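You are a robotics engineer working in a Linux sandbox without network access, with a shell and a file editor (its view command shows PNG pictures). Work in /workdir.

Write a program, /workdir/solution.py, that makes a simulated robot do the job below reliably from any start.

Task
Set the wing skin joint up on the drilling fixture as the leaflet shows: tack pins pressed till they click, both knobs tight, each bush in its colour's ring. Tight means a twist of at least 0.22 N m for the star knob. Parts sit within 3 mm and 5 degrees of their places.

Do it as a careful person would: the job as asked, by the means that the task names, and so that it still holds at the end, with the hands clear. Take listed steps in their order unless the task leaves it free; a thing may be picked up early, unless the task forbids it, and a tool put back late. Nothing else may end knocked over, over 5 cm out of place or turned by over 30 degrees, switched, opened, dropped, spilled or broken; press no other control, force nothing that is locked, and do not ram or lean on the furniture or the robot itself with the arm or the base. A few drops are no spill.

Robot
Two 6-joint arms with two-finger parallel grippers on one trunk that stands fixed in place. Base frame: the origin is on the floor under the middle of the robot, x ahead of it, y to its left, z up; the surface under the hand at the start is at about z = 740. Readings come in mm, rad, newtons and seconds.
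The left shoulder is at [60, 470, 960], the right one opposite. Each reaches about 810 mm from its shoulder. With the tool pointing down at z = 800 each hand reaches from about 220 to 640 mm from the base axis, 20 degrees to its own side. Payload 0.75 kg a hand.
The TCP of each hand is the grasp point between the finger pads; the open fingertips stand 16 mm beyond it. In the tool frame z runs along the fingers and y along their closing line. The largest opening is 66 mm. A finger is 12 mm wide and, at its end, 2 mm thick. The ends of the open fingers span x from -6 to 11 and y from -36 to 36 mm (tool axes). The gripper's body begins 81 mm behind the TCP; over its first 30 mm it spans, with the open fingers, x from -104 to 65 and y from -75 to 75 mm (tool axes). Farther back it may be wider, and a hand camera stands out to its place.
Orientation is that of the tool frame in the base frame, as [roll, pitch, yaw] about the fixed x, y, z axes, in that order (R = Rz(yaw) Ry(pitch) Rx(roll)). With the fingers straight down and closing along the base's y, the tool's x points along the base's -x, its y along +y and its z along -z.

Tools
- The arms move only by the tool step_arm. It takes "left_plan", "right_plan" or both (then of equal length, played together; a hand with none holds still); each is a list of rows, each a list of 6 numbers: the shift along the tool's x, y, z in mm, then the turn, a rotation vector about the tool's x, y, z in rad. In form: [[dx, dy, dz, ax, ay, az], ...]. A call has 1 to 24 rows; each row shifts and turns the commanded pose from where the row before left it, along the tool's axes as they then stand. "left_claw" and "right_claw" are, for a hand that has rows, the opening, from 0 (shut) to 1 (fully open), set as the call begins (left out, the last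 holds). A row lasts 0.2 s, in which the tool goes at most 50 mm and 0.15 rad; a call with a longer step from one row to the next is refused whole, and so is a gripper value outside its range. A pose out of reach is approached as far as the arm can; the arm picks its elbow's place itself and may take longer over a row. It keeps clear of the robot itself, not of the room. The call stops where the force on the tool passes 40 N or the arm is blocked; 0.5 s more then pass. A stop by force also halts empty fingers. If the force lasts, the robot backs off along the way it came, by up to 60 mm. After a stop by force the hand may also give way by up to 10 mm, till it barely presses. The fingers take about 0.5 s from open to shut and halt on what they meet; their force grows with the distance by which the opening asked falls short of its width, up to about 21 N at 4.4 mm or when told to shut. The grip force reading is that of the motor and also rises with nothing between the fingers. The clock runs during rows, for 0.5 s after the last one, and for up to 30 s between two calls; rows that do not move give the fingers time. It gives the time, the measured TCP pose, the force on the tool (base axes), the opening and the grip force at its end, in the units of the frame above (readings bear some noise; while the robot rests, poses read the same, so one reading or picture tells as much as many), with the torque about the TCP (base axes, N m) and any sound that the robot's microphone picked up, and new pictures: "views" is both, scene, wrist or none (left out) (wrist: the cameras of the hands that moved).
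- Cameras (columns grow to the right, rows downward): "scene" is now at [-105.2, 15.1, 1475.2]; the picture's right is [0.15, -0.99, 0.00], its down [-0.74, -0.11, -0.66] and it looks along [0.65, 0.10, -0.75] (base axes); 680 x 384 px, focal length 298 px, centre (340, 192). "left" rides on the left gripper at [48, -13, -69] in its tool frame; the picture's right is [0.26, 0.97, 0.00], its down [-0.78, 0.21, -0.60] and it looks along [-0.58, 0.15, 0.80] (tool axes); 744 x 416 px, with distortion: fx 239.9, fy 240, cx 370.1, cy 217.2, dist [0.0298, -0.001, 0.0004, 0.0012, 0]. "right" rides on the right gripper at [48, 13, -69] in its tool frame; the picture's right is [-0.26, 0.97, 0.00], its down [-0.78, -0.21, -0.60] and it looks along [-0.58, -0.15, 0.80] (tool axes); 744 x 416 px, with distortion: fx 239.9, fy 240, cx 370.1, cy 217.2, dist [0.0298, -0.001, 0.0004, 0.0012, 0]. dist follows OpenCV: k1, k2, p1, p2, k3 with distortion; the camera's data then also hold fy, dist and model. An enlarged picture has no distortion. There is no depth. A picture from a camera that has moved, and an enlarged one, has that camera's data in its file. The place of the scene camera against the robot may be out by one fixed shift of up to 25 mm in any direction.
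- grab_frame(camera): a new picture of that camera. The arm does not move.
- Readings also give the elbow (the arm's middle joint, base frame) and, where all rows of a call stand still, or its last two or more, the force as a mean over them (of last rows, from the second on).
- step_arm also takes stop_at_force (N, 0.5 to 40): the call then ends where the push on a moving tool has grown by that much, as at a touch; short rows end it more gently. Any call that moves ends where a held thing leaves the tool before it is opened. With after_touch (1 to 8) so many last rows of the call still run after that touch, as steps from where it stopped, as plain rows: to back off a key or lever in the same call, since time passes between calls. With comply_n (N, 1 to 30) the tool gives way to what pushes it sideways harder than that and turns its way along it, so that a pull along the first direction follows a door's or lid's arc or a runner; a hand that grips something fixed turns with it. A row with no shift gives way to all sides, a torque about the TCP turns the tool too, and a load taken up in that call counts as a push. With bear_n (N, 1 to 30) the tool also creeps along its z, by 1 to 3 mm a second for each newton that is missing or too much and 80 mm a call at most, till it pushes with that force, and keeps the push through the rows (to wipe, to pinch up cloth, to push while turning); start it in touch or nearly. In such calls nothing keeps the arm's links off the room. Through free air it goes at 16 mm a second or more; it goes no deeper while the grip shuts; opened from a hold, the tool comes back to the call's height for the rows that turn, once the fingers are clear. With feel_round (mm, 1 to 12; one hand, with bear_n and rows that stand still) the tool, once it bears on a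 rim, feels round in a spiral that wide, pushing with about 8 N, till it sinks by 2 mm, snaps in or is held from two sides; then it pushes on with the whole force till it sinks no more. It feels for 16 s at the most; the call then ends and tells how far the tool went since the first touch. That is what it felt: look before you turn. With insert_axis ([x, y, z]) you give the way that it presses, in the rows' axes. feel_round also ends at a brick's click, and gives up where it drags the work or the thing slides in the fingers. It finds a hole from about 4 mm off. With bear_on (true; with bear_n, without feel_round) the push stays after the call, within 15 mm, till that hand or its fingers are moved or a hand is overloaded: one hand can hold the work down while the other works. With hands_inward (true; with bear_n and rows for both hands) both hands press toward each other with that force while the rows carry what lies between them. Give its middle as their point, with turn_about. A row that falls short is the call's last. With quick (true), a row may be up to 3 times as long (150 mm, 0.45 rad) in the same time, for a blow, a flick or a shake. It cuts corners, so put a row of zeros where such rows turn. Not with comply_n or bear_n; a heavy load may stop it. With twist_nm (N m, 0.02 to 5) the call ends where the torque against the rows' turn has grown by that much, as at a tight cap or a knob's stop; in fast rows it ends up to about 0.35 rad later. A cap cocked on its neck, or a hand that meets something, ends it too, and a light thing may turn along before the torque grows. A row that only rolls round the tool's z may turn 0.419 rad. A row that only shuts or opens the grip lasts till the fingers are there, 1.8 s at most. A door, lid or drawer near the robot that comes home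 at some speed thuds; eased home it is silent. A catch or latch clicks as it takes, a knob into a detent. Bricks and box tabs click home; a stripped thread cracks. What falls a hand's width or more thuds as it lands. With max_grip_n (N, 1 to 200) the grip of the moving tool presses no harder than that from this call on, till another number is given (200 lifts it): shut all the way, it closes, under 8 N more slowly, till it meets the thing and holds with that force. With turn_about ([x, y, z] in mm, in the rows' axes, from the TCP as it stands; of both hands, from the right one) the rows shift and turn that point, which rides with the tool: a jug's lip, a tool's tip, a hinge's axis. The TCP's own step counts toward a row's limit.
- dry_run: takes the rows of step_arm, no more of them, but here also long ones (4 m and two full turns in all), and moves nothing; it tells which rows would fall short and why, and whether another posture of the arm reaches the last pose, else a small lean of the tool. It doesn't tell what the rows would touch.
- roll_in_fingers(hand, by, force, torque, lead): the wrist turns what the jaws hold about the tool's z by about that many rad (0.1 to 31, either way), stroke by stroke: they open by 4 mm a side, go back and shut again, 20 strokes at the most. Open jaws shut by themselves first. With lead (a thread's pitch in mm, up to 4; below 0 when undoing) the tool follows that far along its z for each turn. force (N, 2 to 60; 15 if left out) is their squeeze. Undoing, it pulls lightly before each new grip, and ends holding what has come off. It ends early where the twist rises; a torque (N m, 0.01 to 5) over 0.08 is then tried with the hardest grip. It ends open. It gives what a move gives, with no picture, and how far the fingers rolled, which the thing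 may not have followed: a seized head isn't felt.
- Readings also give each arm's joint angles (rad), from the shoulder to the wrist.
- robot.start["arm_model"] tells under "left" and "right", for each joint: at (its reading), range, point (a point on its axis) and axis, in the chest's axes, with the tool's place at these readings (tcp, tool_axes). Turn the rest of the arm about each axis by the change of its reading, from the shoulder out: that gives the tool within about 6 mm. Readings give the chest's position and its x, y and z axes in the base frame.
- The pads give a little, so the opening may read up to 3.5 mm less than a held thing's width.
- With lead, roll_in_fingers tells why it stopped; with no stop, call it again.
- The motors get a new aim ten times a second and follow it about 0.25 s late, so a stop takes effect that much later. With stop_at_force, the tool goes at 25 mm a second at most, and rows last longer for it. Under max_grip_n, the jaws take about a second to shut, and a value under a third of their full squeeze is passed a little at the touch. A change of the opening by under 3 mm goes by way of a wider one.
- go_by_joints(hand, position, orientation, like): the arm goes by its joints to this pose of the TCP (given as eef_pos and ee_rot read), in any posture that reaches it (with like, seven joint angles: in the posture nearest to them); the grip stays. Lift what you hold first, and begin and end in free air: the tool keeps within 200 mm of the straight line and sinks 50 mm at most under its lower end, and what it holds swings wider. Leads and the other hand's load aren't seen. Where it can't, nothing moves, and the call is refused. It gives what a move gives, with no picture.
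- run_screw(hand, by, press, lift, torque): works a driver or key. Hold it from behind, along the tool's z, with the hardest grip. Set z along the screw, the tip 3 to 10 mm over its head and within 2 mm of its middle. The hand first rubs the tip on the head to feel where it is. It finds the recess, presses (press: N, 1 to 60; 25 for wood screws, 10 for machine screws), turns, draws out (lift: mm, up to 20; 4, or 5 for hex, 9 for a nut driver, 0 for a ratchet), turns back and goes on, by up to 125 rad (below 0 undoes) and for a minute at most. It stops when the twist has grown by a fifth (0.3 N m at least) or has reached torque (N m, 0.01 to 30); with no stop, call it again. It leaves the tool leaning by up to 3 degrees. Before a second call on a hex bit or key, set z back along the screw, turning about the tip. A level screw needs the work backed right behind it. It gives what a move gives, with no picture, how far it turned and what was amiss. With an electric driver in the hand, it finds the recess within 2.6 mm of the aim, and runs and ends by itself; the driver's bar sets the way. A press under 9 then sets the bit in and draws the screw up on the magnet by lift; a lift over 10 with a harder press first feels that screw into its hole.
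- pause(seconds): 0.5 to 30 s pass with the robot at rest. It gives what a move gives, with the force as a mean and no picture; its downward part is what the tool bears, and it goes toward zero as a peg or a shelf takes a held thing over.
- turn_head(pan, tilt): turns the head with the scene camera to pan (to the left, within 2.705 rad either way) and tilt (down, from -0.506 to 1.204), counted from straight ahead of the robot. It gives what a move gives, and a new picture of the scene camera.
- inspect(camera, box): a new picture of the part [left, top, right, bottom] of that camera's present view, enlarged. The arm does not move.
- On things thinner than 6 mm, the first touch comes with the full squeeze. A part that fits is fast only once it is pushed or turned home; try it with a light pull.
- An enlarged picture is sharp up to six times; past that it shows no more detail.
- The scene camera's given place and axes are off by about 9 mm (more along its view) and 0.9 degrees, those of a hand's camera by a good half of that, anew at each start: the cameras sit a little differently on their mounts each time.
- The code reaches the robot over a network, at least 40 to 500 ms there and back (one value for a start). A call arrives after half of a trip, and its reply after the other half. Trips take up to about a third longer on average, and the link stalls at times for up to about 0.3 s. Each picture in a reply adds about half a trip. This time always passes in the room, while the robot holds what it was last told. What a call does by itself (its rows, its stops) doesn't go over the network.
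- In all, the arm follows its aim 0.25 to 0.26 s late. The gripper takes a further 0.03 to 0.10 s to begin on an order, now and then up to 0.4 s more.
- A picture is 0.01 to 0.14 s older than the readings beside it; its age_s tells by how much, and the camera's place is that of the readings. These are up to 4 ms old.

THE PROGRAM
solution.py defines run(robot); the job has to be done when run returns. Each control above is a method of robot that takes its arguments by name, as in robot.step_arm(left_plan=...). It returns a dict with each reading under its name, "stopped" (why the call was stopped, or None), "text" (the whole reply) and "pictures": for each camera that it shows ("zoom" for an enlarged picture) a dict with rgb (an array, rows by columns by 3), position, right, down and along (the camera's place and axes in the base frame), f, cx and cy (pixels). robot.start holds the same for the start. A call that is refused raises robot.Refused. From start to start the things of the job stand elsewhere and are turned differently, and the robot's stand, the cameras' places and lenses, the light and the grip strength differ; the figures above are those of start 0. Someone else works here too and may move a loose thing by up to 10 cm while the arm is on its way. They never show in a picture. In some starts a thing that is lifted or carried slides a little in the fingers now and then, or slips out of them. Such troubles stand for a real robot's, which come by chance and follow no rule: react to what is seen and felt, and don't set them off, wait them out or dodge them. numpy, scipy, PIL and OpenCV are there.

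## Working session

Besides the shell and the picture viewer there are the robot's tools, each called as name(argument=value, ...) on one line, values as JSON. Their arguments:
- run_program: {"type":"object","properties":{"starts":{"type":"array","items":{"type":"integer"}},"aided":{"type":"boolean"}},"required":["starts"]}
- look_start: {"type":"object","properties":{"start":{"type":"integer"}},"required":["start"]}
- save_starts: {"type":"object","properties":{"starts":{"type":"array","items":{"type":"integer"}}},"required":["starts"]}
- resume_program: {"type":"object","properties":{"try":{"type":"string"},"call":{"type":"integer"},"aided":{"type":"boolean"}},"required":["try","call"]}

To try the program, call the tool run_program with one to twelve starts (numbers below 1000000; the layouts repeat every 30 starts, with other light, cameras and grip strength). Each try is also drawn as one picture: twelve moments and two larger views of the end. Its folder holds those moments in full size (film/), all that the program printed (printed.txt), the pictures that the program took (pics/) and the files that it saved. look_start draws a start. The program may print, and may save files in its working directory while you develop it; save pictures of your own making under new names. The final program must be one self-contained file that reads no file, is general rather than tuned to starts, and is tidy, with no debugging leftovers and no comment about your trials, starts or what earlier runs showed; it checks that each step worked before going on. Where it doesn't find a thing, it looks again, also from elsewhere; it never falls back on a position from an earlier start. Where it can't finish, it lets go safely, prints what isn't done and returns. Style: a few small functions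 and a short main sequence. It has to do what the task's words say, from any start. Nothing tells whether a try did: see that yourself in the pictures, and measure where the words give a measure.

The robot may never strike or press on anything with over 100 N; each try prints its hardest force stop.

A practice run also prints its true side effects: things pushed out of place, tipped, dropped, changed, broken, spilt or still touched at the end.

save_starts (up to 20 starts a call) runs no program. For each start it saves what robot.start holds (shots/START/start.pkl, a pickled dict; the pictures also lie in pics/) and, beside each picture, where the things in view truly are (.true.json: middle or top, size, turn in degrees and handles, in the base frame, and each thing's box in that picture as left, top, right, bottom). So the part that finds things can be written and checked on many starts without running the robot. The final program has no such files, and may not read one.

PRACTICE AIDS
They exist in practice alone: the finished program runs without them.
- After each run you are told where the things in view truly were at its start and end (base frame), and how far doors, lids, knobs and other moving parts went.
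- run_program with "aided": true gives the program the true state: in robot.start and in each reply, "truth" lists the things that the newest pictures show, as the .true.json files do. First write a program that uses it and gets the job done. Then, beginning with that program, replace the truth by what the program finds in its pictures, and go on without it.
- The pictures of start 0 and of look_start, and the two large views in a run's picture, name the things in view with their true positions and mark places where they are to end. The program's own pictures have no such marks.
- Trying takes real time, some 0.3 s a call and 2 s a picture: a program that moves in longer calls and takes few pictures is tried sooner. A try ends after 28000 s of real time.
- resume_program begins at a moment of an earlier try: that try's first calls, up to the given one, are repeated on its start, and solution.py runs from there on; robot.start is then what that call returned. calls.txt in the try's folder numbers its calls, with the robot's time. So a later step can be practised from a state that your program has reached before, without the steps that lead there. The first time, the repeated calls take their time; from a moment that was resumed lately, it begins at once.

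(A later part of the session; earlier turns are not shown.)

```bash
cd /workdir && cat src/i_skills.py src/j_main.py
```

```text
# ---------------------------------------------------------------- taking and setting down

ROLL = .32
DROP_IN = BUSHES + ('spacer',)  # these fall the last of the way if the fingertips land first
STUD_STEP = 72  # a bar that is pushed down past this step on the studs may hang by one end and wedge


def focus(body, frame):
    """Points that a picture has to take in to show a part at a frame, and what is next to it."""
    reach, top = LONG.get(body.kind, 0) + 15, height_of(body.kind) + 18
    return np.r_[around(apply(frame, UP * 15), 48), apply(frame, [(-reach, 0, 0), (reach, 0, 0), (0, 0, top)])]


def rivals(cell, part, views):
    """Other frames that a part may have: the one that a new search finds, and for a small one standing on the bench."""
    cell.things.remove(part)
    if part.kind in LONG:
        relief = Relief(cell.things, cell=2.)
        found = [Body(part.kind, askew_frame(part.kind, [part.frame], views[::-1], cell.scene(), relief))]
    else:
        found = [Body(part.kind, flat(*part.middle[:2], TABLE))] * (part.kind != 'pin')
        found += filter(None, search_for(cell, part.kind, views[:1], True)[1:])
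    cell.things.append(part)
    return found


def leanings(cell, part, views):
    """The likeliest frames of a small part that leans on something, somewhere along the head's line of sight."""
    scene, centre = [body for body in cell.scene() if body is not part], apply(part.frame, heart(part.kind))
    frames = [shifted(posture, centre + far * unit(cell.eye.place - centre)) for far in range(-48, 49, 8)
              for tilt in (0, .55, 1.05, 1.57, 2.2) for posture in postures(part.kind, tilt, 8)]
    frames = [frame for frame in frames if apply(frame, outline_of(part.kind))[:, 2].min() > TABLE - 6]
    return sorted(frames, key=lambda frame: -coverage(Body(part.kind, frame), views, scene))[:16]


def examine(cell, arm, part):
    """Measures the part below the hand. If it fits badly, it may have been moved, have tumbled, or be leaning."""
    small, upright = part.kind in TUMBLES, part.upright
    prior = adrift(part, cell.eye.place) if part.askew else resting(part, 1.5, 5 if small else 1)
    fit = cell.look(arm, focus(part, part.frame), [part], {part: prior}, from_head=not (small and upright))
    enough = .6 if small and upright else .8
    for seed in (1, 2):
        if fit.support(part) < enough:
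            fit = fit.again(seed, {part: resting(part, 3, 10 if small else 2)})
    if fit.support(part) < enough:
        for rival, seed in itertools.product(rivals(cell, part, fit.views), (0, 1)):
            margin = max(.04, 1.05 - fit.merit) if small else max(.15, 1.5 - fit.merit)
            fit = fit.again(seed, {part: resting(rival, 3, 5 if small else 1)}, margin, rival.frame)
        note(f'rival now {fit.support(part):.2f} {part.middle.round()} {part.frame[:3, 2].round(2)}')  #dev
    starts = [part.frame] * 8 + (leanings(cell, part, fit.views) if small and fit.support(part) < enough else [])
    for seed, start in enumerate(starts):
        if fit.support(part) < enough:
            pivot = start[:3, :3] @ heart(part.kind)
            leaning = loose(3, 15, pivot=pivot) if small else 1.5 * adrift(part, cell.eye.place)
            fit = fit.again(seed * (seed < 8), {part: leaning}, max(.2, 1.25 - fit.merit), start)
    note(f'examined {fit.support(part):.2f} {part.middle.round()} {part.frame[:3, 2].round(2)}')  #dev
    if fit.support(part) < (.65 if part.askew else .5):
        fit.undo()
        cell.lose(part)
        raise Trouble(f'the {part.kind} is not where it was')
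    arm.learn(fit)
    if not small:
        part.frame = right_way_up(part, fit.views, cell.scene())
    if part.upright != upright:
        raise Trouble(f'the {part.kind} is not as it seemed')


def along_pads(hand):
    """The steepest way up in the plane of the pads, for each mm of height."""
    way = UP - hand[2, 1] * hand[:3, 1]
    return way / way[2]


def take_hold(cell, part, seat):
    """Closes the hand that can best bring a part to a seat on it; tells which arm that is."""
    for _ in range(3):
        cost, arm, grasp, opening = plan(cell, part, seat)
        note(f'==== {seat.kind} {part.place.round()} -> {seat.frame[:3, 3].round()} cost {cost:.1f} {arm and (arm.name, np.degrees(np.arccos(-grasp[2, 2] * .9999)).round(), opening)}')  #dev
        if cost == np.inf:
            raise Trouble(f'the {part.kind} is out of reach')
        park(cell, cell.arms[arm.side > 0])
        planned = part.frame @ grasp
        outline = part.outline()
        above = outline[norm(outline - planned[:3, 3], axis=1) < 65, 2].max() - planned[2, 3] + 22
        arm.travel(shifted(planned, along_pads(planned) * (above + 10)), opening)
        examine(cell, arm, part)
        hand = part.frame @ grasp
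        if norm(gap(planned, hand) / np.repeat((20, .35), 3)) < 1:
            if strain(arm, hand, part) < np.inf or plan(cell, part, seat)[0] == np.inf:
                break
    arm.settle(arm.hand, shifted(hand, along_pads(hand) * above), 1.3)
    height = arm.hand.place[2] - hand[2, 3]
    if arm.slide(-height, along=UP + (along_pads(hand) - UP) * above / height) > 4:
        raise Trouble(f'the fingers met something above the {part.kind}')
    arm.grip(0)
    note(f'pick width {arm.width} miss {gap(arm.hand.frame, hand).round(3)}')  #dev
    if not arm.grips(part):
        raise Trouble(f'the fingers missed the {part.kind}')
    part.attach(arm.hand)
    arm.held = part
    part.local = shifted(part.local, (0, -(part.local @ grasp)[1, 3], 0)) @ grasp @ inv(squared(part, grasp))
    return arm


def in_hand(arm, shift, pitch):
    """The prior of the held part: the jaws fix it across, but it may sit higher, or turned between them."""
    pivot = apply(arm.hand.frame, PINCH) - arm.held.place
    prior = loose((shift, .5, shift), (1.5, pitch, 1.5), arm.hand.frame[:3, :3], pivot)
    return np.c_[prior, loose(0, (0, 0, pitch * 1.5 * (arm.held.kind == 'knob')), arm.held.frame[:3, :3])]


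def surroundings(cell, seat):
    """The things around a seat that tell where it is, with the prior of its support if that can be pushed about."""
    if seat.support in (None, cell.fixture):
        return [cell.fixture] + cell.placed, {}
    return [seat.support, cell.fixture] + cell.placed, {seat.support: resting(seat.support, 2, .3)}


def sight(cell, arm, seat):
    """Measures how the held part stands to its seat. It may have slid in the fingers, or swung round between them."""
    part, (near, free), before = arm.held, surroundings(cell, seat), arm.held.local
    points = focus(part, shifted(part.frame, -UP * 12))
    fit = cell.look(arm, points, [part] + near, {part: in_hand(arm, 1.2, 2), **free}, from_head=True)
    for seed, (shift, pitch) in enumerate(((4, 4), (8, 3), (4, 10), (8, 3), (9, 14), (8, 3), (9, 14))):
        if fit.support(part) < (.8 if part.kind in LONG else .68):
            fit = fit.again(seed, {part: in_hand(arm, shift, pitch)})
            note(f'again {fit.support(part)}')  #dev
    for swing in np.outer(np.arange(1, 6) * .3, SIDES).flat:
        if fit.support(part) < .45 and part.kind not in LONG:
            swung = pose(PINCH, about('y', swing)) @ pose(-PINCH) @ before
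            fit = fit.again(0, {part: in_hand(arm, 4, 8)}, start=swung)
            note(f'swing {swing:.1f} {fit.support(part)}')  #dev
    if fit.support(part) < (.45 if part.kind in LONG else .38):
        fit.undo()
        part.local = before
        if seat.support:
            raise Trouble(f'the {part.kind} is not seen in the fingers')
        return
    arm.learn(fit)
    note(f'in hand {gap(before, part.local).round(3)} hand {gap(fit.first[arm.hand], arm.hand.frame).round(3)}')  #dev
    if norm(part.local[:3, 2] - before[:3, 2]) > .4:
        raise Trouble(f'the {part.kind} has swung round in the fingers')


def aim(cell, arm, seat):
    """The seat's frame, turned as suits the arm best."""
    cost, frame, _ = seat_site(cell, arm.held, seat, 5).best(arm, inv(arm.held.local), (6,))
    if cost == np.inf:
        raise Trouble(f'the {seat.kind} cannot be set down as it sits in the fingers')
    return inv(seat.frame) @ shifted(frame, -UP * 5)


def misses(part, goal):
    """How far the two ends of a part are from their places."""
    ends = np.outer(SIDES, (LONG.get(part.kind, 0), 0, 0))
    return apply(part.frame, ends) - apply(goal, ends)


def heights(part, goal):
    return misses(part, goal)[:, 2]


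def catch_studs(cell, arm, seat, goal):
    """Rolled about its length, a bar catches on one stud's tip, so its other end can feel for the other stud."""
    arm.slide(seat.entry - heights(arm.held, goal).mean() - 8)
    for _ in range(3):
        arm.feel(8, 3)
        sight(cell, arm, seat)
        report(arm, goal, 'felt')  #dev
        if np.abs(misses(arm.held, goal)[:, :2]).max() > 5 or np.ptp(heights(arm.held, goal)) > 16:
            break
        if heights(arm.held, goal).max() < seat.entry - 3.2:
            return True
    return False


def level(arm, goal, lift):
    """Takes the roll out of a held bar."""
    for share in (1 / 3, 1 / 2, 1):
        roll = turn_of((inv(goal) @ arm.held.frame)[:3, :3]) * (share, 0, 0)
        way = arm.way_to(arm.held, shifted(arm.held.frame @ pose(axes=turn(-roll)), UP * lift))
        arm.move([nudged(arm.command, way * (k + 1) / 6) for k in range(6)])


def push_home(cell, arm, seat, goal):
    """Lowers the held part, working it in where it is held up; tells whether it got to its seat."""
    part, cell.heard = arm.held, ''
    clicks = part.kind == 'pin' and seat.support.kind == 'fixture'
    for tries in range(16 if part.kind == 'stringer' else 5):
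        left = heights(part, goal)
        may_wedge = part.kind == 'stringer' and left.max() + seat.local[2, 3] > STUD_STEP - 3
        if may_wedge or tries and part.kind in ('stringer', 'jig', 'spacer') and left.max() < seat.entry - 6:
            arm.shake(turn(UP * (tries - 1) * .4) @ goal[:3, 1], -min(3.5 + tries / 2, 8))
        elif tries:
            arm.feel(8 + min(tries, 4), 4 if left.mean() > seat.entry - 6 else 2)
        if not may_wedge and (not tries or heights(part, goal).mean() > 7):
            arm.slide(-heights(part, goal).mean() - 9)
        if 'snap' in cell.heard:
            return True
        if part.kind in LONG or seat.support is not cell.fixture or abs(heights(part, goal).mean()) > 3:
            sight(cell, arm, seat)
        report(arm, goal, f'pushed {tries}')  #dev
        if heights(part, goal).max() < (12 if part.kind in DROP_IN else 3) and not clicks:
            return True
        if norm(misses(part, goal)[:, :2], axis=1).max() > 5:
            break
    return False


def insert(cell, arm, seat):
    """Brings the held part over its seat and works it in."""
    part, spin = arm.held, aim(cell, arm, seat)
    on_studs = part.kind in ('stringer', 'jig') and seat.support
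    roll = ROLL * np.sign((seat.frame @ spin)[0, 1]) if on_studs else 0
    tipped = spin @ rolled(roll)
    arm.travel(shifted(seat.frame @ tipped, UP * (seat.entry + 15)) @ inv(part.local))
    for _ in range(5):
        sight(cell, arm, seat)
        goal = seat.frame @ spin
        arm.settle(part, shifted(seat.frame @ tipped, UP * (seat.entry + 6)), 1.2 if seat.entry else 4)
        if not seat.support:
            arm.slide(-heights(part, goal).mean() - 9)
            return
        caught = not on_studs or catch_studs(cell, arm, seat, goal)
        if on_studs:
            level(arm, goal, -3 if caught else 8)
        if caught and push_home(cell, arm, seat, goal):
            return
        if arm.slide(max(seat.entry + 14 - heights(part, goal).min(), 8), 24) > 8:
            break
    raise Trouble(f'the {part.kind} does not go in')


def nearest_spin(part, seat):
    return min((seat.frame @ spin for spin in spins(TURNS[part.kind] if part.kind in LONG else 72)),
               key=lambda frame: norm(gap(frame, part.frame)[3:]))


def seated(part, seat):
    miss = misses(part, nearest_spin(part, seat))
    return part.upright and norm(miss[:, :2], axis=1).max() < 3.2 and np.abs(miss[:, 2]).max() < 2.6


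def release(cell, arm, seat):
    """Lets go, draws the hand up and looks whether the part has stayed in its seat."""
    part, arm.held, (near, free) = arm.held, None, surroundings(cell, seat)
    part.attach(None)
    arm.move([arm.poised(.4)] * 2)
    arm.grip(arm.width + 9)
    part.frame = nearest_spin(part, seat)
    arm.slide(max(part.outline()[:, 2].max() - arm.hand.place[2] + 32, 24), 40, along_pads(arm.hand.frame))
    prior = loose(1.5, 1 if part.kind in LONG else 3) if seat.support else resting(part, 3, 3)
    fit = cell.look(arm, focus(part, part.frame), [part] + near, {part: prior, **free}, from_head=bool(seat.support))
    for seed in (1, 2):
        if fit.support(part) < .55:
            fit = fit.again(seed)
    note(f'released {part.kind} {fit.support(part):.2f} off {gap(fit.first[part], part.frame).round(3)}')  #dev
    arm.learn(fit)
    if not seat.support:
        return
    if 'snap' not in cell.heard and not (fit.support(part) > .35 and seated(part, seat)):
        raise Trouble(f'the {part.kind} has not stayed in its seat')
    part.frame = nearest_spin(part, seat)


def carry(cell, part, seat):
    arm = take_hold(cell, part, seat)
    if arm.slide(30, 22) > 12:
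        raise Trouble(f'the {part.kind} does not come up')
    insert(cell, arm, seat)
    release(cell, arm, seat)


def drawn(jig, far):
    """The jig's frame when it is drawn along its length toward the robot."""
    return shifted(jig.frame, -far * np.sign(jig.frame[0, 0]) * jig.frame[:3, 0])


def draw_out(cell, jig):
    """Draws the jig along the bench by one of its arms, till the fingers have room at its middle."""
    start = jig.frame
    for goal in [drawn(jig, far) for far in range(50, 140, 15)]:
        jig.frame = goal
        if taking(cell, jig) < EASY:
            break
    jig.frame, seat = start, Seat('jig', None, goal, 0)
    jig.handle, jig.width = (-98, 0, 8.5), 22
    try:
        arm = take_hold(cell, jig, seat)
        way = arm.way_to(jig, shifted(jig.frame, goal[:3, 3] - start[:3, 3]))
        arm.move([nudged(arm.poised(.5), way * share) for share in np.linspace(0, 1, 20)])
        release(cell, arm, Seat('jig', None, flat(*jig.place[:2], start[2, 3], yaw_of(jig.frame)), 0))
    finally:
        jig.handle, jig.width = GRIPS['jig']
    return True


# ---------------------------------------------------------------- the knobs

HALF_PITCH = .625
THREAD = 7.
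TIGHT = .32  # N m; a good margin over the 0.22 that are asked for
WRIST_FRICTION = .12


def over_knob(arm, knob):
    """The most upright frame in which the hand can grasp a knob and give it half a turn, and how much that leans."""
    x, y, _ = knob.place - arm.shoulder
    for lean in np.arange(0, .3, .02):
        hand = pose(knob.place + UP * 21, hand_axes(np.arctan2(y, x), lean)) @ pose(-PINCH * UP)
        if arm.headroom(hand, 597) > 15:
            return lean, hand @ flat(0, 0, 0, (yaw_of(hand) - yaw_of(knob.frame)) % (np.pi / 3) - 2 * np.pi / 3)
    return np.inf, None


def knob_height(cell, arm, knob, seat):
    """Measures how far a knob on its stud is above the jig."""
    others = [thing for thing in [cell.fixture] + cell.placed if thing is not knob]
    prior = loose((.4, .4, 1.5), (.5, .5, 18))
    fit = cell.look(arm, focus(knob, knob.frame), [knob] + others, {knob: prior}, from_head=True)
    for seed in range(1, 5):
        if fit.support(knob) < .55:
            fit = fit.again(seed)
    if fit.support(knob) < .45:
        fit.undo()
        raise Trouble('the knob is not seen on its stud')
    arm.learn(fit)
    note(f'@ knob {(knob.place - seat.frame[:3, 3] + UP * 7).round(1)} {fit.support(knob):.2f} hand {(apply(arm.hand.frame, PINCH * UP) - knob.place).round(1)}')  #dev
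    return knob.place[2] - seat.frame[2, 3] + THREAD


def wind_up(arm):
    """Turns on by small steps; tells the greatest twist that the knob has borne."""
    most = 0
    for _ in range(10):
        arm.roll(.025, 2)
        note(f'twist {arm.twisting:.2f} w {arm.width}')  #dev
        most = max(most, arm.twisting - WRIST_FRICTION)
        if most > TIGHT + .08:
            break
    return most


def stroke(arm, knob, slowly):
    """Gives the knob half a turn at most; tells whether it ran freely, and what twist it bore in a good grip."""
    arm.grip(0)
    first, place = arm.joints(arm.reading)[5], arm.hand.place
    stopped = arm.roll(np.pi, 72 if slowly else 23, twist_nm=.25)
    twist = wind_up(arm) if stopped else 0
    turned = (arm.joints(arm.reading)[5] - first + 1) % (2 * np.pi) - 1
    square = arm.grips(knob) and norm((arm.hand.place - place)[:2]) < 9
    note(f'@ stroke {slowly} turned {turned:.2f} w {arm.width} moved {(arm.hand.place - place).round(1)} M {arm.twisting:.2f} {bool(stopped)}')  #dev
    arm.grip(58)
    knob.frame = knob.frame @ flat(0, 0, -HALF_PITCH * turned / np.pi, -turned)
    arm.roll(-turned if stopped else -np.pi)
    return square and not stopped, twist * square


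def tighten(cell, knob, seat):
    """Runs a knob down until it is seen to sit on the jig and has withstood the full twist."""
    arm = min(cell.arms, key=lambda arm: over_knob(arm, knob)[0])
    if over_knob(arm, knob)[1] is None:
        raise Trouble('the knob cannot be turned')
    park(cell, cell.arms[arm.side > 0])
    note(f'==== tighten lean {over_knob(arm, knob)[0]}')  #dev
    arm.travel(shifted(over_knob(arm, knob)[1], UP * 26), 58)
    height = knob_height(cell, arm, knob, seat)
    for _ in range(9):
        hand = over_knob(arm, knob)[1]
        arm.settle(arm.hand, shifted(hand, UP * 14), 1.3)
        arm.slide(hand[2, 3] - arm.hand.place[2])
        for count in range(5):
            runs, twist = stroke(arm, knob, slowly=height - count * HALF_PITCH < 1.5)
            if not runs:
                break
        arm.slide(22, 30)
        height = knob_height(cell, arm, knob, seat)
        if twist > TIGHT and height < 1.3:
            print(f'A knob is tight at {twist:.2f} N m.')
            return
    raise Trouble('the knob does not get tight')


# ---------------------------------------------------------------- the job

def far_first(seats):
    return sorted(seats, key=lambda seat: -norm(seat.frame[:2, 3] - (60, -470)))


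def leaflet_order(cell):
    """The seats, in the order in which they are to be filled."""
    fixture = cell.fixture
    yield Seat('board', fixture, flat(0, 0, 12), 16)
    yield from far_first([Seat('skin', fixture, flat(0, y, 28, yaw), 11) for y, yaw in ((38, 0), (-38, np.pi))])
    yield Seat('stringer', fixture, flat(0, 0, 32), 56)
    yield from far_first([Seat('pin', fixture, flat(100 * x, 21 * y, 18), 18) for x, y in CORNERS])
    yield from [Seat('spacer', fixture, flat(155 * x, 0, 36), 52) for x in SIDES]
    yield Seat('jig', fixture, flat(0, 0, 60), 28)
    yield from [Seat('knob', fixture, flat(155 * x, 0, 72 + THREAD), 9) for x in SIDES]
    yield from [Seat(colour, fixture, flat(x, y, 43), 29) for x, y, colour in RINGS]


def prop_up(cell, jig):
    """Lays a jig that is upside down on the near skin's rib, where it tips so that one edge can be pinched."""
    side = -np.sign(cell.fixture.frame[0, 1])
    level = flat(0, 43 * side, 63.5) @ rolled(np.pi)
    carry(cell, jig, Seat('jig', None, cell.fixture.frame @ level, 26))
    jig.frame = cell.fixture.frame @ rolled(.44 * side, (0, 48 * side, 51.5)) @ level


def stand_up(cell, part):
    """Stands a fallen part up again, or else lays it so that this can be done next."""
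    stands = free_seats(cell, part)[:12]
    cost, stop = stop_over(cell, part, stands)
    if cost > 3 * EASY and part.kind in TUMBLES:
        stop = min((cost, stop), stop_over(cell, part, resting_places(cell, part), *stands[:1]), key=leading)[1]
    if stop:
        carry(cell, part, stop)
    elif part.kind == 'jig' and part.frame[2, 2] < -.7:
        prop_up(cell, part)
    else:
        raise Trouble(f'the fallen {part.kind} cannot be grasped')


def dislodge(cell, part):
    """Takes a long part from where it has lodged, by any grasp, to a clear place."""
    part.lodged = True
    try:
        stand_up(cell, part)
    finally:
        part.lodged = False
    return True


def on_fixture(cell, part):
    return (np.abs(apply(inv(cell.fixture.frame), part.place)[:2]) < (185, 85)).all()


def choose(cell, seat):
    """The part for a seat: one that has gone astray, or else the handiest."""
    if not cell.loose_parts(seat.kind):
        look_from_above(cell, seat.kind)
    parts = cell.loose_parts(seat.kind)
    astray = [part for part in parts if not part.upright or on_fixture(cell, part)]
    if not parts:
        raise Trouble(f'no {seat.kind} is to be seen')
    return astray[0] if astray else min(parts, key=lambda part: plan(cell, part, seat)[0])


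def set_aside(cell, part, away_from):
    """Moves a part away from some bodies and from the stop midway; tells whether there was a place for it."""
    clear = clear_of(away_from + [Body('jig', midway(cell))])
    stop = stop_over(cell, part, [stop for stop in free_seats(cell, part) if clear(part.kind, stop.frame)])[1]
    if stop:
        carry(cell, part, stop)
    return bool(stop)


def movable(cell):
    return [thing for thing in cell.things if thing.kind in GRIPS and thing.kind != 'pin' and thing not in cell.placed]


def fetch_early(cell):
    """Brings forward the parts that the finished stack would keep the hands from."""
    stack = [Body(seat.kind, seat.frame) for seat in leaflet_order(cell)]
    for part in movable(cell):
        known, now = cell.things, taking(cell, part)
        cell.things = known + stack
        later, cell.things = taking(cell, part), known
        if part.kind not in LONG and later > now + EASY:
            set_aside(cell, part, [part])


def make_room(cell, part, seat):
    """Clears away one thing that blocks a seat, a part or the stop midway; tells whether there was any."""
    hemmed_in = taking(cell, part) > 2 * HARD
    if setting(cell, part, seat) == np.inf:
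        wanted = [cell.fixture, Body(part.kind, seat.frame)]
    elif hemmed_in:
        wanted = [part, Body('jig', drawn(part, 100))] if part.kind == 'jig' else [part]
    else:
        wanted = [Body(part.kind, midway(cell))]
    clear = clear_of(wanted)
    for thing in sorted(movable(cell), key=lambda thing: norm(thing.place - wanted[0].place)):
        if thing is not part and not clear(thing.kind, thing.frame) and set_aside(cell, thing, wanted):
            return True
    if hemmed_in and part.kind == 'jig' and part.place[2] < TABLE + 2:
        return draw_out(cell, part)
    return part.kind in LONG and taking(cell, part) == np.inf and dislodge(cell, part)


def best_stop(cell, part, seat):
    """What the best way to a seat costs beyond the least, and the stop on it if one grasp cannot do it well."""
    direct, least = plan(cell, part, seat)[0], min(setting(cell, part, seat), 4 * HARD)
    if direct <= least + EASY:
        return direct - least, None
    stops = free_seats(cell, part)
    if part.kind == 'pin' and cell.loose_parts('spacer'):
        stops = [stop for stop in stops if stop.support.kind == 'spacer']
        stops += [Seat('pin', Body('spacer', spot), flat(0, 0, 6), 18) for spot in free_spots(cell, Body('spacer'))]
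    cost, stop = stop_over(cell, part, stops, seat, least)
    note(f'direct {direct:.1f} stop-over {cost:.1f} least {least:.1f}')  #dev
    return (cost - least, stop) if cost + 5 < direct else (direct - least, None)


def fill(cell, seat):
    """Brings a part to a seat."""
    part = choose(cell, seat)
    if seated(part, seat):
        return part
    for _ in range(3):
        if not part.upright:
            stand_up(cell, part)
    for _ in range(6):
        cost, stop = best_stop(cell, part, seat)
        if cost < HARD or not make_room(cell, part, seat):
            break
    if stop and stop.support and stop.support not in cell.things:
        stop.support = fill(cell, Seat('spacer', None, stop.support.frame, 0))
    if stop:
        carry(cell, part, stop)
    carry(cell, part, seat)
    return part


def put_down(cell, arm, places):
    """Sets what a hand holds down at the first place that suits its grasp, unless it is stuck where it is."""
    part = arm.held
    if part and arm.grips(part) and arm.slide(70, 22) < 10:
        for stop in places(cell, part):
            if seat_site(cell, part, stop, 5).best(arm, inv(part.local), (6,))[0] < 3 * EASY:
                insert(cell, arm, stop)
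                release(cell, arm, stop)
                return


def empty_hand(cell, arm):
    """Sets down what a hand still holds, and opens the hand."""
    part = arm.held
    for places in (free_seats, free_seats, resting_places):
        with contextlib.suppress(Trouble):
            put_down(cell, arm, places)
    if arm.held:
        arm.held = None
        part.attach(None)
        if not arm.grips(part):
            cell.lose(part)
    if norm(arm.hand.place - arm.home[:3, 3]) > 60:
        arm.send([arm.poised(.4)] * 4, arm.width + 10)
        arm.slide(40, 30)


def clear_hands(cell):
    for arm in cell.arms * 2:
        with contextlib.suppress(Trouble):
            empty_hand(cell, arm)
            park(cell, arm)


def review(cell):
    """Finds anew where the loose parts are."""
    views = cell.bench_views()
    for thing in cell.things[1:]:
        if thing not in cell.placed:
            score = likeness(thing, views, cell.scene(), resting(thing, 1.5, 1))
            note(f'check {thing.kind} {score:.2f}')  #dev
            if score < (.75 if thing.kind in LONG else .45):
                cell.lose(thing)
                score, thing = max((score + .05, thing), search_for(cell, thing.kind, views, True), key=leading)
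                note(f'recheck {thing.kind} {score:.2f} {thing.middle.round()}')  #dev
                cell.things += [thing] * bool(score > .35)
    find_missing(cell, views, WANTED, True)


def persist(cell, step, *arguments):
    """Does a step; after a mishap it clears the hands, looks again and tries anew."""
    for _ in range(8):
        try:
            return step(cell, *arguments)
        except (Trouble, np.linalg.LinAlgError) as trouble:
            note(f'!! {trouble}')  #dev
            print(f'Mishap: {trouble}.')
            for arm in cell.arms:
                arm.shunned.append(arm.goal)
            clear_hands(cell)
            review(cell)
    raise Trouble('too many mishaps')


def prepare(cell):
    for arm in cell.arms:
        arm.anchor()
        calibrate_camera(cell, arm)
    survey(cell)
    for arm in cell.arms[::-1]:
        persist(cell, calibrate_arm, arm)
        park(cell, arm)


def run(robot):
    robot = dev_start(robot)  #dev
    cell, todo = Cell(robot), None
    try:
        prepare(cell)
        dev_go(cell, [])  #dev
        persist(cell, fetch_early)
        todo = list(leaflet_order(cell))
        todo = [seat for seat in todo if seat.kind in DEV['cfg'].get('only', seat.kind)]  #dev
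        while todo:
            dev_go(cell, todo)  #dev
            seat = todo[0]
            cell.placed.append(persist(cell, fill, seat))
            if seat.kind == 'knob':
                persist(cell, tighten, cell.placed[-1], seat)
            todo.pop(0)
        print('The joint is set up.')
    except Trouble as trouble:
        print(f'Not done: {", ".join(seat.kind for seat in todo) if todo else "the whole job"} ({trouble}).')
    clear_hands(cell)
```

```bash
cd /workdir && cat src/e_arm.py src/h_plan.py
```

```text
# ---------------------------------------------------------------- the arms

PINCH = np.array([2.8, 0., 11.])
WIDEST = 66.
STRETCH = 597.
LAG = np.array([-.006, -.009, 0, 0, -.003, 0])
REVERSAL = np.array([0, -.023, -.021, 0, .009, 0])
STIFFNESS = np.array([160, 165, 120, 45, 50, 7]) * 1e3
EASING = tuple(np.linspace(1, 0, 15) ** 2)


def between(start, end, share):
    return nudged(start, gap(start, end) * share)


class Arm:
    """An arm with soft joints. Its readings are off, and a Kalman filter learns by how much from its camera."""

    def __init__(self, cell, name, side):
        self.cell, self.name, self.side = cell, name, side
        self.shoulder = np.array([60., 470. * side, 960.])
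        self.home = pose((340, 500 * side, 1060), hand_axes(0, 0))
        self.hand, self.links = Body('palm'), [Body('link'), Body('link')]
        self.fingers = [Body(('finger', side), parent=self.hand) for side in SIDES]
        self.errors, self.doubt = np.zeros(21), np.eye(21)
        self.reading, self.command, self.rest, self.held = self.home, None, None, None
        self.goal, self.shunned = self.home, []
        self.read(cell.robot.start)
        self.lens = cell.robot.start['pictures'][name]
        self.camera = Body('camera', inv(self.reading) @ camera_frame(self.lens), self.hand)

    def joints(self, frame):
        return joints_for(self.shoulder, frame)[0]

    def effects(self, reading):
        """How far each of the errors moves the hand off a reading: of the joints, tool, base and a local rest."""
        return np.c_[jacobian(self.shoulder, self.joints(reading)) * (.02, .02, .025, .05, .04, .06),
                     loose(3, 1, reading[:3, :3]), loose((14, 14, 4), 0), loose(.7, .25)]

    def read(self, reply):
        axes = Rotation.from_euler('xyz', reply[self.name + '_ee_rot']).as_matrix()
        reading = pose(reply[self.name + '_eef_pos'], axes)
        kept = np.r_[np.ones(15), np.full(6, np.exp(-norm(gap(self.reading, reading) * np.repeat((1, 200), 3)) / 200))]
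        self.errors, self.doubt = kept * self.errors, np.outer(kept, kept) * self.doubt + np.diag(1 - kept ** 2)
        self.reading, self.width = reading, reply[self.name + '_grip_width']
        self.force = np.array(reply[self.name + '_ft_force'])  #dev
        self.angles = reply[self.name + '_joint angles']
        self.twisting = -axes[:, 2] @ reply[self.name + '_wrist_torque']
        self.hand.frame = nudged(reading, self.effects(reading) @ self.errors)
        for finger, side in zip(self.fingers, SIDES):
            finger.local = pose((0, side * self.width / 2, 0))
        frames = links(self.shoulder, self.joints(self.hand.frame))
        self.links[0].frame, self.links[1].frame = frames[1], frames[3]

    def prior(self):
        effects = self.effects(self.reading)
        return np.linalg.cholesky(effects @ self.doubt @ effects.T + np.diag(np.repeat((.2, .001), 3)) ** 2)

    def learn(self, fit):
        effects, before = self.effects(self.reading), fit.free[self.hand] @ fit.free[self.hand].T
        gain = self.doubt @ effects.T @ inv(before)
        self.errors = self.errors + gain @ gap(fit.first[self.hand], self.hand.frame)
        self.doubt = self.doubt - gain @ (before - fit.spread(self.hand)) @ gain.T

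    def reading_at(self, frame):
        reading = frame
        for _ in range(3):
            reading = nudged(frame, -self.effects(reading) @ self.errors)
        return reading

    def twist(self, reading, turns):
        return jacobian(self.shoulder, self.joints(reading)) @ turns

    def command_for(self, frame):
        reading = self.reading_at(frame)
        return nudged(reading, self.twist(reading, LAG))

    def way_to(self, body, goal):
        """The change of the reading that brings the hand, or what it holds, onto a frame."""
        return gap(self.reading, self.reading_at(goal @ inv(body.frame) @ self.hand.frame))

    def poised(self, upward):
        """The command under which friction just keeps the arm from sinking (0) or from rising (1)."""
        return nudged(self.reading, self.rest + upward * self.twist(self.reading, REVERSAL))

    def anchor(self):
        """Rows only shift the commanded pose; this sets it to a known one, under which the arm stays where it is."""
        self.rest = self.twist(self.reading, LAG)
        self.command = self.within_reach(self.poised(.2))
        self.cell.call('go_by_joints', hand=self.name, position=self.command[:3, 3].tolist(), like=self.angles,
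                       orientation=Rotation.from_matrix(self.command[:3, :3]).as_euler('xyz').tolist())

    def wrist(self, frame):
        return frame[:3, 3] - HAND * frame[:3, 2] - self.shoulder

    def within_reach(self, command):
        return shifted(command, self.wrist(command) * min(603 / norm(self.wrist(command)) - 1, 0))

    def headroom(self, frame, stretch):
        """How far the hand can go straight up from a frame till the arm is stretched so far."""
        x, y, z = self.wrist(self.reading_at(frame))
        return np.sqrt(max(stretch ** 2 - x * x - y * y, 0)) - z

    def row_to(self, frame):
        """The row that takes the command to a frame, rounded as the robot does."""
        step = inv(self.command) @ frame
        shift, angles = step[:3, 3].round(1), np.radians(np.degrees(turn_of(step[:3, :3])).round(2))
        self.command = self.command @ pose(shift, turn(angles))
        return [*shift.tolist(), *angles.tolist()]

    def send(self, commands, opening=None, **options):
        """Leads the commanded pose through some frames; tells why that stopped early, if it did."""
        path = []
        for start, end in zip([self.command] + commands, commands):
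            count = int(max(norm(gap(start, end)[:3]) / 45, norm(gap(start, end)[3:]) / .14)) + 1
            path += [between(start, end, (i + 1) / count) for i in range(count)]
        if opening is not None:
            options[self.name + '_claw'] = float(np.clip(opening / WIDEST, 0, 1))
        for row in range(0, len(path), 24):
            options[self.name + '_plan'] = [self.row_to(self.within_reach(frame)) for frame in path[row:row + 24]]
            reply = self.cell.call('step_arm', **options)
            if reply['stopped'] or 'bear_n' in options or 'out of reach' in reply['text']:
                self.anchor()
            if reply['stopped']:
                return reply['stopped']

    def move(self, commands, opening=None, **options):
        """As send, where nothing is expected in the way."""
        stopped = self.send(commands, opening, **options)
        if stopped:
            raise Trouble(f'the {self.name} arm stopped: {stopped}')

    def grip(self, opening):
        self.send([self.command] * 4, opening)

    def grips(self, part):
        width = part.girth(inv(part.frame) @ self.hand.frame)
        slack = min(4.5, width / 2)
        return -slack < self.width - width < slack + 7 * part.askew

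    def route(self, goal):
        """Frames that lead up, across above all that is in the way, and down to just above the goal."""
        relief = Relief([thing for thing in self.cell.things if thing is not self.held])
        carried = [self.hand, *self.fingers] + [self.held] * bool(self.held)
        points = apply(inv(self.hand.frame), np.concatenate([body.outline() for body in carried]))
        start, end = self.joints(self.hand.frame), self.joints(goal)
        count = int(max(norm(gap(self.hand.frame, goal)[:3]) / 28, np.abs(end - start).max() / .09)) + 3
        shares, routes = (1 - np.cos(np.linspace(0, np.pi, count))) / 2, []
        for bend in (0, .15, .3, .45):
            frames = [links(self.shoulder, start + (end - start) * share
                            + bend * np.sin(np.pi * share) * np.array([0, -1, 1.4, 0, 0, 0]))[-1] for share in shares]
            needed = np.array([f[2, 3] + max(45 - relief.clearance(apply(f, points), 20), 0) for f in frames])
            so_far, ahead = np.maximum.accumulate(needed), np.maximum.accumulate(needed[::-1])[::-1]
            ceiling = np.array([frame[2, 3] + self.headroom(frame, 580) for frame in frames])
            heights = maximum_filter1d(np.minimum(ahead, np.maximum(so_far, ceiling)), 3)
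            raised = [shifted(frame, UP * (z - frame[2, 3])) for frame, z in zip(frames, heights)]
            routes.append((heights.max() + 100 * bend, raised))
        return min(routes, key=leading)[1]

    def land(self, before, last, opening=None):
        """Comes down onto a commanded pose so that each joint's friction ends up on the same side every time."""
        sides = np.sign(self.joints(shifted(last, UP)) - self.joints(last))[[2, 2, 3, 2, 5]]
        back = np.r_[UP * 24, 0, 0, 0] + self.twist(last, np.r_[.018, sides * (-.012, .024, .012, -.012, .016)])
        self.move(before + [nudged(last, back * share) for share in (.6, 1)[:2 * (not before)] + EASING], opening)
        self.rest = gap(self.reading, self.command)

    def travel(self, goal, opening=None):
        self.goal = goal
        commands = [self.command_for(frame) for frame in self.route(goal)]
        up = [shifted(self.command, UP * z) for z in np.arange(8, commands[0][2, 3] - self.command[2, 3], 16)]
        self.land(up + commands[:1] + commands, self.command_for(goal), opening)

    def settle(self, body, goal, tolerance):
        """Brings the hand, or what it holds, onto a frame."""
        half = LONG.get(body.kind, 0)
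        slack = np.array([.006, .006, 0] if half else [.012, .012, .03])
        for tries in range(8):
            miss = gap(body.frame, goal)
            off = max(norm(miss[:2] + np.cross(miss[3:], goal[:3, 0] * half * side)[:2]) for side in SIDES)
            note(f'settle {body.kind} off {off:.2f} miss {miss[:3].round(1)} {(miss[3:] * 1e3).round()}')  #dev
            if off < tolerance * (1 + tries / 8) and -12 < miss[2] < 2.5 and norm(miss[3:5]) < .025:
                return
            miss[3:] -= np.clip(miss[3:], -slack, slack)
            miss *= 1 if tries == 0 else .7 if tries == 1 else .5
            self.land([], nudged(self.poised(0), self.way_to(body, nudged(body.frame, miss))))
        if norm(gap(body.frame, goal)[:2]) > 3 * tolerance + 1:
            raise Trouble(f'the {self.name} hand does not get to its place')

    def slide(self, height, lead=12, along=UP):
        """Straight up or down by a height, or till the soft arm is held back by the lead; tells what is left."""
        way = self.way_to(self.hand, shifted(self.hand.frame, along * height)) / abs(height)
        start, level, sent, left = self.poised(height > 0), self.reading[2, 3], 0, abs(height)
        while left > 1.5 + (height > 0) * 3 and sent + left - abs(height) < lead - 2.5:
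            step = min(lead - (sent + left - abs(height)), left)
            self.move([nudged(start, way * (sent + step * share)) for share in (.05, .25, .5, .7, .9, 1)])
            sent, left = sent + step, abs(height) - (self.reading[2, 3] - level) * np.sign(height)
        return left

    def feel(self, force, reach=4):
        """Presses straight down and feels round for a hole."""
        self.send([self.command] * 2, bear_n=force, feel_round=reach, insert_axis=(-self.hand.frame[2, :3]).tolist())

    def shake(self, way, upward):
        """Tugs to and fro along a way and across it under a steady upward force, to free what hangs on a ledge."""
        levers, start = jacobian(self.shoulder, self.joints(self.reading))[:3], self.poised(upward > 0)
        tugs = [side * 8 * turn(UP * angle) @ way for angle in (0, .9, -.9, 1.57, 0) for side in SIDES]
        commands = [nudged(start, self.twist(self.reading, (tug + UP * upward) @ levers / STIFFNESS))
                    for tug in [0] + tugs + [0]]
        self.move([command for command in commands for _ in range(2)])

    def roll(self, angle, rows=23, **options):
        """Turns the hand about its own axis; tells why that stopped early, if it did."""
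        return self.send([self.command @ flat(0, 0, 0, angle * (k + 1) / rows) for k in range(rows)], **options)


# ---------------------------------------------------------------- choosing an arm and a grasp

EASY, HARD = 8, 20
THIN = 18
BASE_PLATE = (222, 835)  # how far ahead and how high the robot's own base keeps the hands off


class Seat:
    """Where a part belongs, on a support or on the bench, and how far above that it starts to go in."""

    def __init__(self, kind, support, local, entry):
        self.kind, self.support, self.local, self.entry = kind, support, local, entry

    @property
    def frame(self):
        return self.support.frame @ self.local if self.support else self.local


def rescue_grasps(part):
    """Frames of the hand in a fallen part's, each with how awkward it is: across it, aslant, or from end to end."""
    leans, skews = (90, 45, 50, 40, 30, 60, 70, 110, 120, 130, 135, 140), (0, .25, -.25, .5, -.5)
    for roll, back in itertools.product((0, np.pi), (0, 3, 6)):
        hand = pose(axes=about('z', roll)) @ pose(-PINCH - UP * back)
        for lean, skew in itertools.product(leans, skews):
            axes = turn((skew, 0, 0)) @ hand_axes(0, np.radians(lean))
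            if not skew or abs(lean - 90) > 15 and back < 6:
                yield back + 2 * (lean != 90) + 24 * abs(skew), pose(part.handle, axes) @ hand
        if back < 6:
            axes = turn((np.pi / 2, 0, 0)) @ hand_axes(0, np.pi / 2)
            yield back + 6 + HARD * (part.kind == 'pin'), pose(UP * height_of(part.kind) / 2, axes) @ hand


def plate_grasps(part):
    """Frames of the hand in a long part's that lies askew, each with how awkward it is: as usual, pinching a long
    edge, or from below; off its middle and aslant if need be."""
    (_, y, z), (_, half, thickness) = part.handle, part.solids[0].points.max(0)
    spots = [(0, y, z)] + [(-side * np.pi / 2, side * (half - 9), thickness / 2) for side in SIDES]
    spots += [(np.pi, 0, thickness - z)] * (part.kind == 'jig')
    offsets = (0, -20, 20, -45, 45) + (-68, 68) * (part.kind == 'board')
    for (roll, y, z), slant in itertools.product(spots, (0, -.25, .25, -.5, .5)):
        deeper = np.cos(roll) * np.sin(abs(slant)) * (half if part.width > THIN else -5)
        for heading, x, lean in itertools.product(headings(part), offsets, (0, -.3, .25, .5, .75)):
            hand = pose((x, y, z - deeper), turn((roll + slant, 0, 0)) @ hand_axes(heading, lean)) @ pose(-PINCH)
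            yield (lean / .5) ** 2 + (x / 10) ** 2 + (slant / .1) ** 2, hand


def squared(part, grasp):
    """A grasp as it is once the jaws have turned a thin plate that they pinch aslant."""
    if not part.askew or part.girth(grasp) > THIN:
        return grasp
    slant = (np.arctan2(grasp[2, 1], grasp[1, 1]) + np.pi / 4) % (np.pi / 2) - np.pi / 4
    return rolled(-slant, apply(grasp, PINCH)) @ grasp


def headings(part):
    return (0, np.pi) if part.kind == 'skin' else (0,)


def grasps(part):
    """Frames of the hand in the part's, each with how awkward it is."""
    if part.askew or not part.upright:
        yield from plate_grasps(part) if part.askew else rescue_grasps(part)
        return
    for heading in headings(part):
        for back in (0, 15, 30, 45) if part.kind == 'skin' else (0, 15) if part.kind in LONG else (0,):
            for lean in np.radians(np.arange(0, 56 if part.kind in LONG else 66, 5)):
                place = np.add(part.handle, (-back * np.cos(heading), 0, 0))
                yield (lean / .5) ** 2 + (back / 10) ** 2, pose(place, hand_axes(heading, lean)) @ pose(-PINCH)


def strain(arm, hand, part, depth=0):
    """How awkward a frame of the hand at a part is for the arm, which may have to press deeper from there."""
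    if hand[2, 2] > -.4 or abs(hand[2, 1]) > (.77 if part.askew else .2) or norm(arm.wrist(hand)) > STRETCH + 25:
        return np.inf
    reading = nudged(hand, -arm.effects(hand) @ arm.errors)
    (q, low), (_, high) = (joints_for(arm.shoulder, shifted(reading, UP * z)) for z in (-depth, 60))
    if max(low, high) > STRETCH or (q < LOWEST).any() or (q > HIGHEST).any():
        return np.inf
    if (apply(reading, outline_of('palm', 99))[:, ::2] < BASE_PLATE).all(1).any():
        return np.inf
    failures = sum(norm((other - hand)[:2, 3]) < 25 and norm((other - hand)[:3, :3]) < .3 for other in arm.shunned)
    return ((max(low - 550, 0) / 16) ** 2 + (max(q[1] - 1.05, 0) / .05) ** 2 + (.3 / q[4]) ** 2 + (q[3] / 1.5) ** 2
            + (q[5] / 2) ** 4 + (hand[2, 1] / .12) ** 2 + 4 * failures)


class Site:
    """The room for a hand around a part, where it is or where it is to be."""

    def __init__(self, cell, part, frame, depth=0):
        others = [thing for thing in cell.things if thing is not part]
        self.frames = [(0, frame @ spin) for spin in spins(TURNS[part.kind] if part.kind in LONG else 24)]
        self.part, self.depth = part, depth
        self.low = Relief(others, frame[:3, 3], 170, 1.)
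        self.high = Relief(others + [Body(part.kind, frame)], frame[:3, 3], 330, 3.)

    def crowding(self, hand, opening):
        fingers = np.concatenate([outline_of(('finger', side), 4) + (0, side * opening / 2, 0) for side in SIDES])
        fingers, palm = apply(hand, fingers), apply(hand, outline_of('palm', 10))
        return (sum(cost for room, cost in ((1, np.inf), (3, 6), (6, 2)) if self.low.clearance(fingers, room) < .5)
                + sum(cost for room, cost in ((3, np.inf), (9, 4), (18, 1)) if self.high.clearance(palm, room) < room))

    def best(self, arm, grasp, gaps=(16, 9)):
        """The least cost of a grasp here, with the part's frame and the opening for it."""
        best = np.inf, None, None
        options = [(cost + strain(arm, frame @ grasp, self.part, self.depth), frame) for cost, frame in self.frames]
        for cost, frame in sorted(options, key=leading):
            for rank, extra in enumerate(gaps):
                if cost + rank < best[0]:
                    opening = min(self.part.girth(grasp) + extra, WIDEST)
                    best = min(best, (cost + rank + self.crowding(frame @ grasp, opening), frame, opening), key=leading)
        return best


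def seat_site(cell, part, seat, above=0):
    """The site of a seat. A skin or board that is too far for a level hand can go in with its near edge first,
    and a part that is held by an edge or aslant can be stood on one edge, to fall flat from there."""
    site = Site(cell, part, shifted(seat.frame, UP * above), 10 * bool(seat.support))
    half = outline_of(part.kind)[:, 1].max()
    if part.kind in ('skin', 'board') and seat.support:
        site.frames += [(10 + 100 * roll, frame @ pose(UP * (half * roll - 2), turn((roll * side, 0, 0))))
                        for _, frame in site.frames for roll in (.07, .11, .15) for side in SIDES]
    elif part.askew and not seat.support:
        site.frames += [(5 * roll, frame @ rolled(side * roll * np.sign(frame[2, 2]), (0, -side * half, 0)))
                        for _, frame in site.frames for roll in (.25, .5, 1.05) for side in SIDES]
    return site


def setting(cell, part, seat):
    """How awkward it is at the least to set a part into a seat."""
    site = seat_site(cell, part, seat)
    return min(cost + site.best(arm, grasp, (8,))[0] for cost, grasp in grasps(part) for arm in cell.arms)


def holds(cell, part):
    """The ways to take a part up, the best first: the cost, the arm, the grasp, the part's spin and the opening."""
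    site = Site(cell, part, part.frame)
    if part.kind == 'knob':  # best held between its lobes
        site.frames = [(EASY * bool(k % 4), frame) for k, (_, frame) in enumerate(site.frames)]
    ways = [(cost, arm, grasp, *site.best(arm, grasp)) for cost, grasp in grasps(part) for arm in cell.arms]
    return sorted([(cost + more, arm, grasp, inv(part.frame) @ frame, opening)
                   for cost, arm, grasp, more, frame, opening in ways if more < np.inf], key=leading)


def plan(cell, part, seat, ways=None):
    """The best way to carry a part to a seat with one hand: its cost, the arm, the grasp and the opening."""
    target, best = seat_site(cell, part, seat), (np.inf, None, None, None)
    for cost, arm, grasp, spin, opening in ways or holds(cell, part):
        if cost < best[0]:
            cost += target.best(arm, squared(part, grasp), (8,))[0]
            best = min(best, (cost, arm, spin @ grasp, opening), key=leading)
    return best


def taking(cell, part):
    """How awkward it is to take a part up and put it back."""
    return plan(cell, part, Seat(part.kind, None, part.frame, 0))[0]


def clear_of(bodies, margin=24):
    """A test of whether a part of some kind, at some frame on the bench, keeps away from the bodies."""
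    relief = Relief([Body(body.kind, shifted(body.frame, UP * 20)) for body in bodies])
    return lambda kind, frame: relief.clearance(apply(frame, outline_of(kind)), margin) > -10


def midway(cell):
    """The place in front of the fixture where both arms reach best."""
    return flat(cell.fixture.place[0] - 165, 0, cell.fixture.place[2], np.pi / 2)


def free_spots(cell, part):
    """Clear places on the bench for a part, the nearest to midway first."""
    clear = clear_of([thing for thing in cell.things if thing is not part], 14 if part.kind in LONG else 24)
    x, y, z = cell.fixture.place
    yaws = (90, -90, 45, -135, -45, 135, 0, 180)[::TURNS[part.kind]] if part.kind in LONG else (0,)
    spots = [flat(x - back, y + side, z, np.radians(yaw))
             for back in (165, 135, 90, 40, -20) for side in range(-600, 601, 30) for yaw in yaws]
    spots = [spot for spot in spots if clear(part.kind, spot)
             and (np.abs(apply(spot, outline_of(part.kind))[:, :2] - (x, y)) < BENCH).all()]
    return sorted(spots, key=lambda spot: norm(spot[:3, 3] - midway(cell)[:3, 3]))


def free_seats(cell, part):
    """Places where a part can be left standing. A pin has to stand in a spacer or in its block."""
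    if part.kind != 'pin':
        return [Seat(part.kind, None, spot, 0) for spot in free_spots(cell, part)]
    holes = ([Seat('pin', spacer, flat(0, 0, 6), 18) for spacer in cell.loose_parts('spacer') if spacer.upright]
             + [Seat('pin', block, flat(x, y, 14), 18) for block in cell.find('block') for x, y in BLOCK_HOLES])
    others = [pin for pin in cell.find('pin') if pin is not part]
    return [hole for hole in holes if all(norm(pin.place - hole.frame[:3, 3]) > 20 for pin in others)]


def resting_places(cell, part):
    """Places where a small part can be left lying."""
    lying = [shifted(posture, -UP * apply(posture, outline_of(part.kind))[:, 2].min())
             for tilt in TUMBLES.get(part.kind, ())[:1] for posture in postures(part.kind, tilt, 8)]
    spots = free_spots(cell, Body('knob'))[:12:2]
    return [Seat(part.kind, None, spot @ posture, 0) for spot in spots for posture in lying]


def stop_over(cell, part, stops, seat=None, least=0):
    """The best of some stops for a part, on its way to a seat if one is given, with the cost of the whole way."""
    best, start, ways = (np.inf, None), part.frame, holds(cell, part)
    for stop in stops[:90 * bool(ways)]:
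        cost = plan(cell, part, stop, ways)[0]
        if cost < best[0]:
            part.frame = stop.frame
            best = min(best, (cost + (plan(cell, part, seat)[0] if seat else 0), stop), key=leading)
            part.frame = start
        if best[0] < (least + EASY if part.upright else ways[0][0] + 1.5 * EASY):
            break
    return best
```

```bash
cd /workdir && grep -n -i "!!\|stop\|====" runs/047_start68/out.txt | cut -c1-220 | head -80
```

```text
37:  47    132   161 ==== board [272. 410. 740.] -> [455.  87. 752.] cost 1.0 ('left', np.float64(1.0), np.float64(66.0))
43:  61    172   206 !! dev drop board at [453. 165. 868.]
93:  70    188   231 ==== board [494. 146. 769.] -> [290. 387. 740.] cost 1.2 ('left', np.float64(1.0), np.float64(66.0))
103:  89    241   292    stopped: stopped in row 6 (left hand): the force on the tool passed its limit at 40 N (the readings are from after the 
105:  90    242   293 !! the left arm stopped: stopped in row 6 (left hand): the force on the tool passed its limit at 40 N (the readings are from after the stop); the commanded pose is now the measured one
110: 101    270   331    stopped: stopped in row 4 (left hand): the force on the tool passed its limit at 43 N (the readings are from after the 
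115: 110    287   356    stopped: stopped in row 6 (left hand): the force on the tool passed its limit at 40 N (the readings are from after the 
140: 123    312   389 ==== board [297. 382. 740.] -> [455.  87. 752.] cost 1.4 ('left', np.float64(1.0), np.float64(66.0))
157: 150    377   473 ==== skin [489. 359. 740.] -> [493.  87. 768.] cost 0.9 ('left', np.float64(10.0), np.float64(20.0))
163: 164    414   518 !! dev drop skin at [514. 162. 866.]
222: 174    428   546 ==== skin [562. 172. 758.] -> [365. 357. 740.] cost 18.5 ('left', np.float64(32.0), np.float64(20.766303940158863))
236: 197    496   618 ==== skin [372. 351. 740.] -> [493.  87. 768.] cost 1.4 ('left', np.float64(10.0), np.float64(20.0))
243: 211    535   656 !! dev drop skin at [492. 160. 867.]
300: 220    550   681 ==== skin [560. 184. 757.] -> [365. 357. 740.] cost 18.6 ('left', np.float64(32.0), np.float64(20.766303940158863))
309: 239    605   736    stopped: stopped in row 6 (left hand): the force on the tool passed its limit at 40 N (the readings are from after the 
311: 240    606   738 !! the left arm stopped: stopped in row 6 (left hand): the force on the tool passed its limit at 40 N (the readings are from after the stop); the commanded pose is now the measured one
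339: 262    652   795 ==== skin [379. 350. 740.] -> [493.  87. 768.] cost 1.3 ('left', np.float64(10.0), np.float64(20.0))
346: 276    690   831 !! dev drop skin at [494. 153. 867.]
411: 287    705   859 ==== skin [512. 161. 783.] -> [365. 357. 740.] cost 10.2 ('left', np.float64(20.0), np.float64(20.766303940158863))
418: 300    747   888 !! the fingers met something above the skin
439: 307    760   902 ==== skin [505. 159. 790.] -> [365. 357. 740.] cost 14.1 ('left', np.float64(20.0), np.float64(20.766303940158863))
450: 328    812   959    stopped: stopped in row 6 (left hand): the force on the tool passed its limit at 40 N (the readings are from after the 
452: 329    812   961 !! the left arm stopped: stopped in row 6 (left hand): the force on the tool passed its limit at 40 N (the readings are from after the stop); the commanded pose is now the measured one
457: 338    832   988    stopped: stopped in row 5 (left hand): the force on the tool passed its limit at 40 N (the readings are from after the 
462: 348    850  1016    stopped: stopped in row 4 (left hand): the force on the tool passed its limit at 40 N (the readings are from after the 
487: 360    873  1044 ==== skin [517. 578. 740.] -> [493.  87. 768.] cost 2.8 ('left', np.float64(10.0), np.float64(20.0))
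495: 375    919  1094 !! dev drop skin at [518. 140. 862.]
554: 383    932  1118 ==== skin [563. 147. 753.] -> [365. 477. 740.] cost 31.3 ('left', np.float64(32.0), np.float64(21.23626218653662))
566: 402    987  1179    stopped: stopped in row 4 (left hand): the force on the tool passed its limit at 40 N (the readings are from after the 
568: 403    988  1181 !! the left arm stopped: stopped in row 4 (left hand): the force on the tool passed its limit at 40 N (the readings are from after the stop); the commanded pose is now the measured one
572: 415   1000  1201 ==== skin [473. 476. 760.] -> [493.  87. 768.] cost 0.9 ('left', np.float64(10.0), np.float64(20.0))
573: 416   1000  1201 !! dev time is up
```

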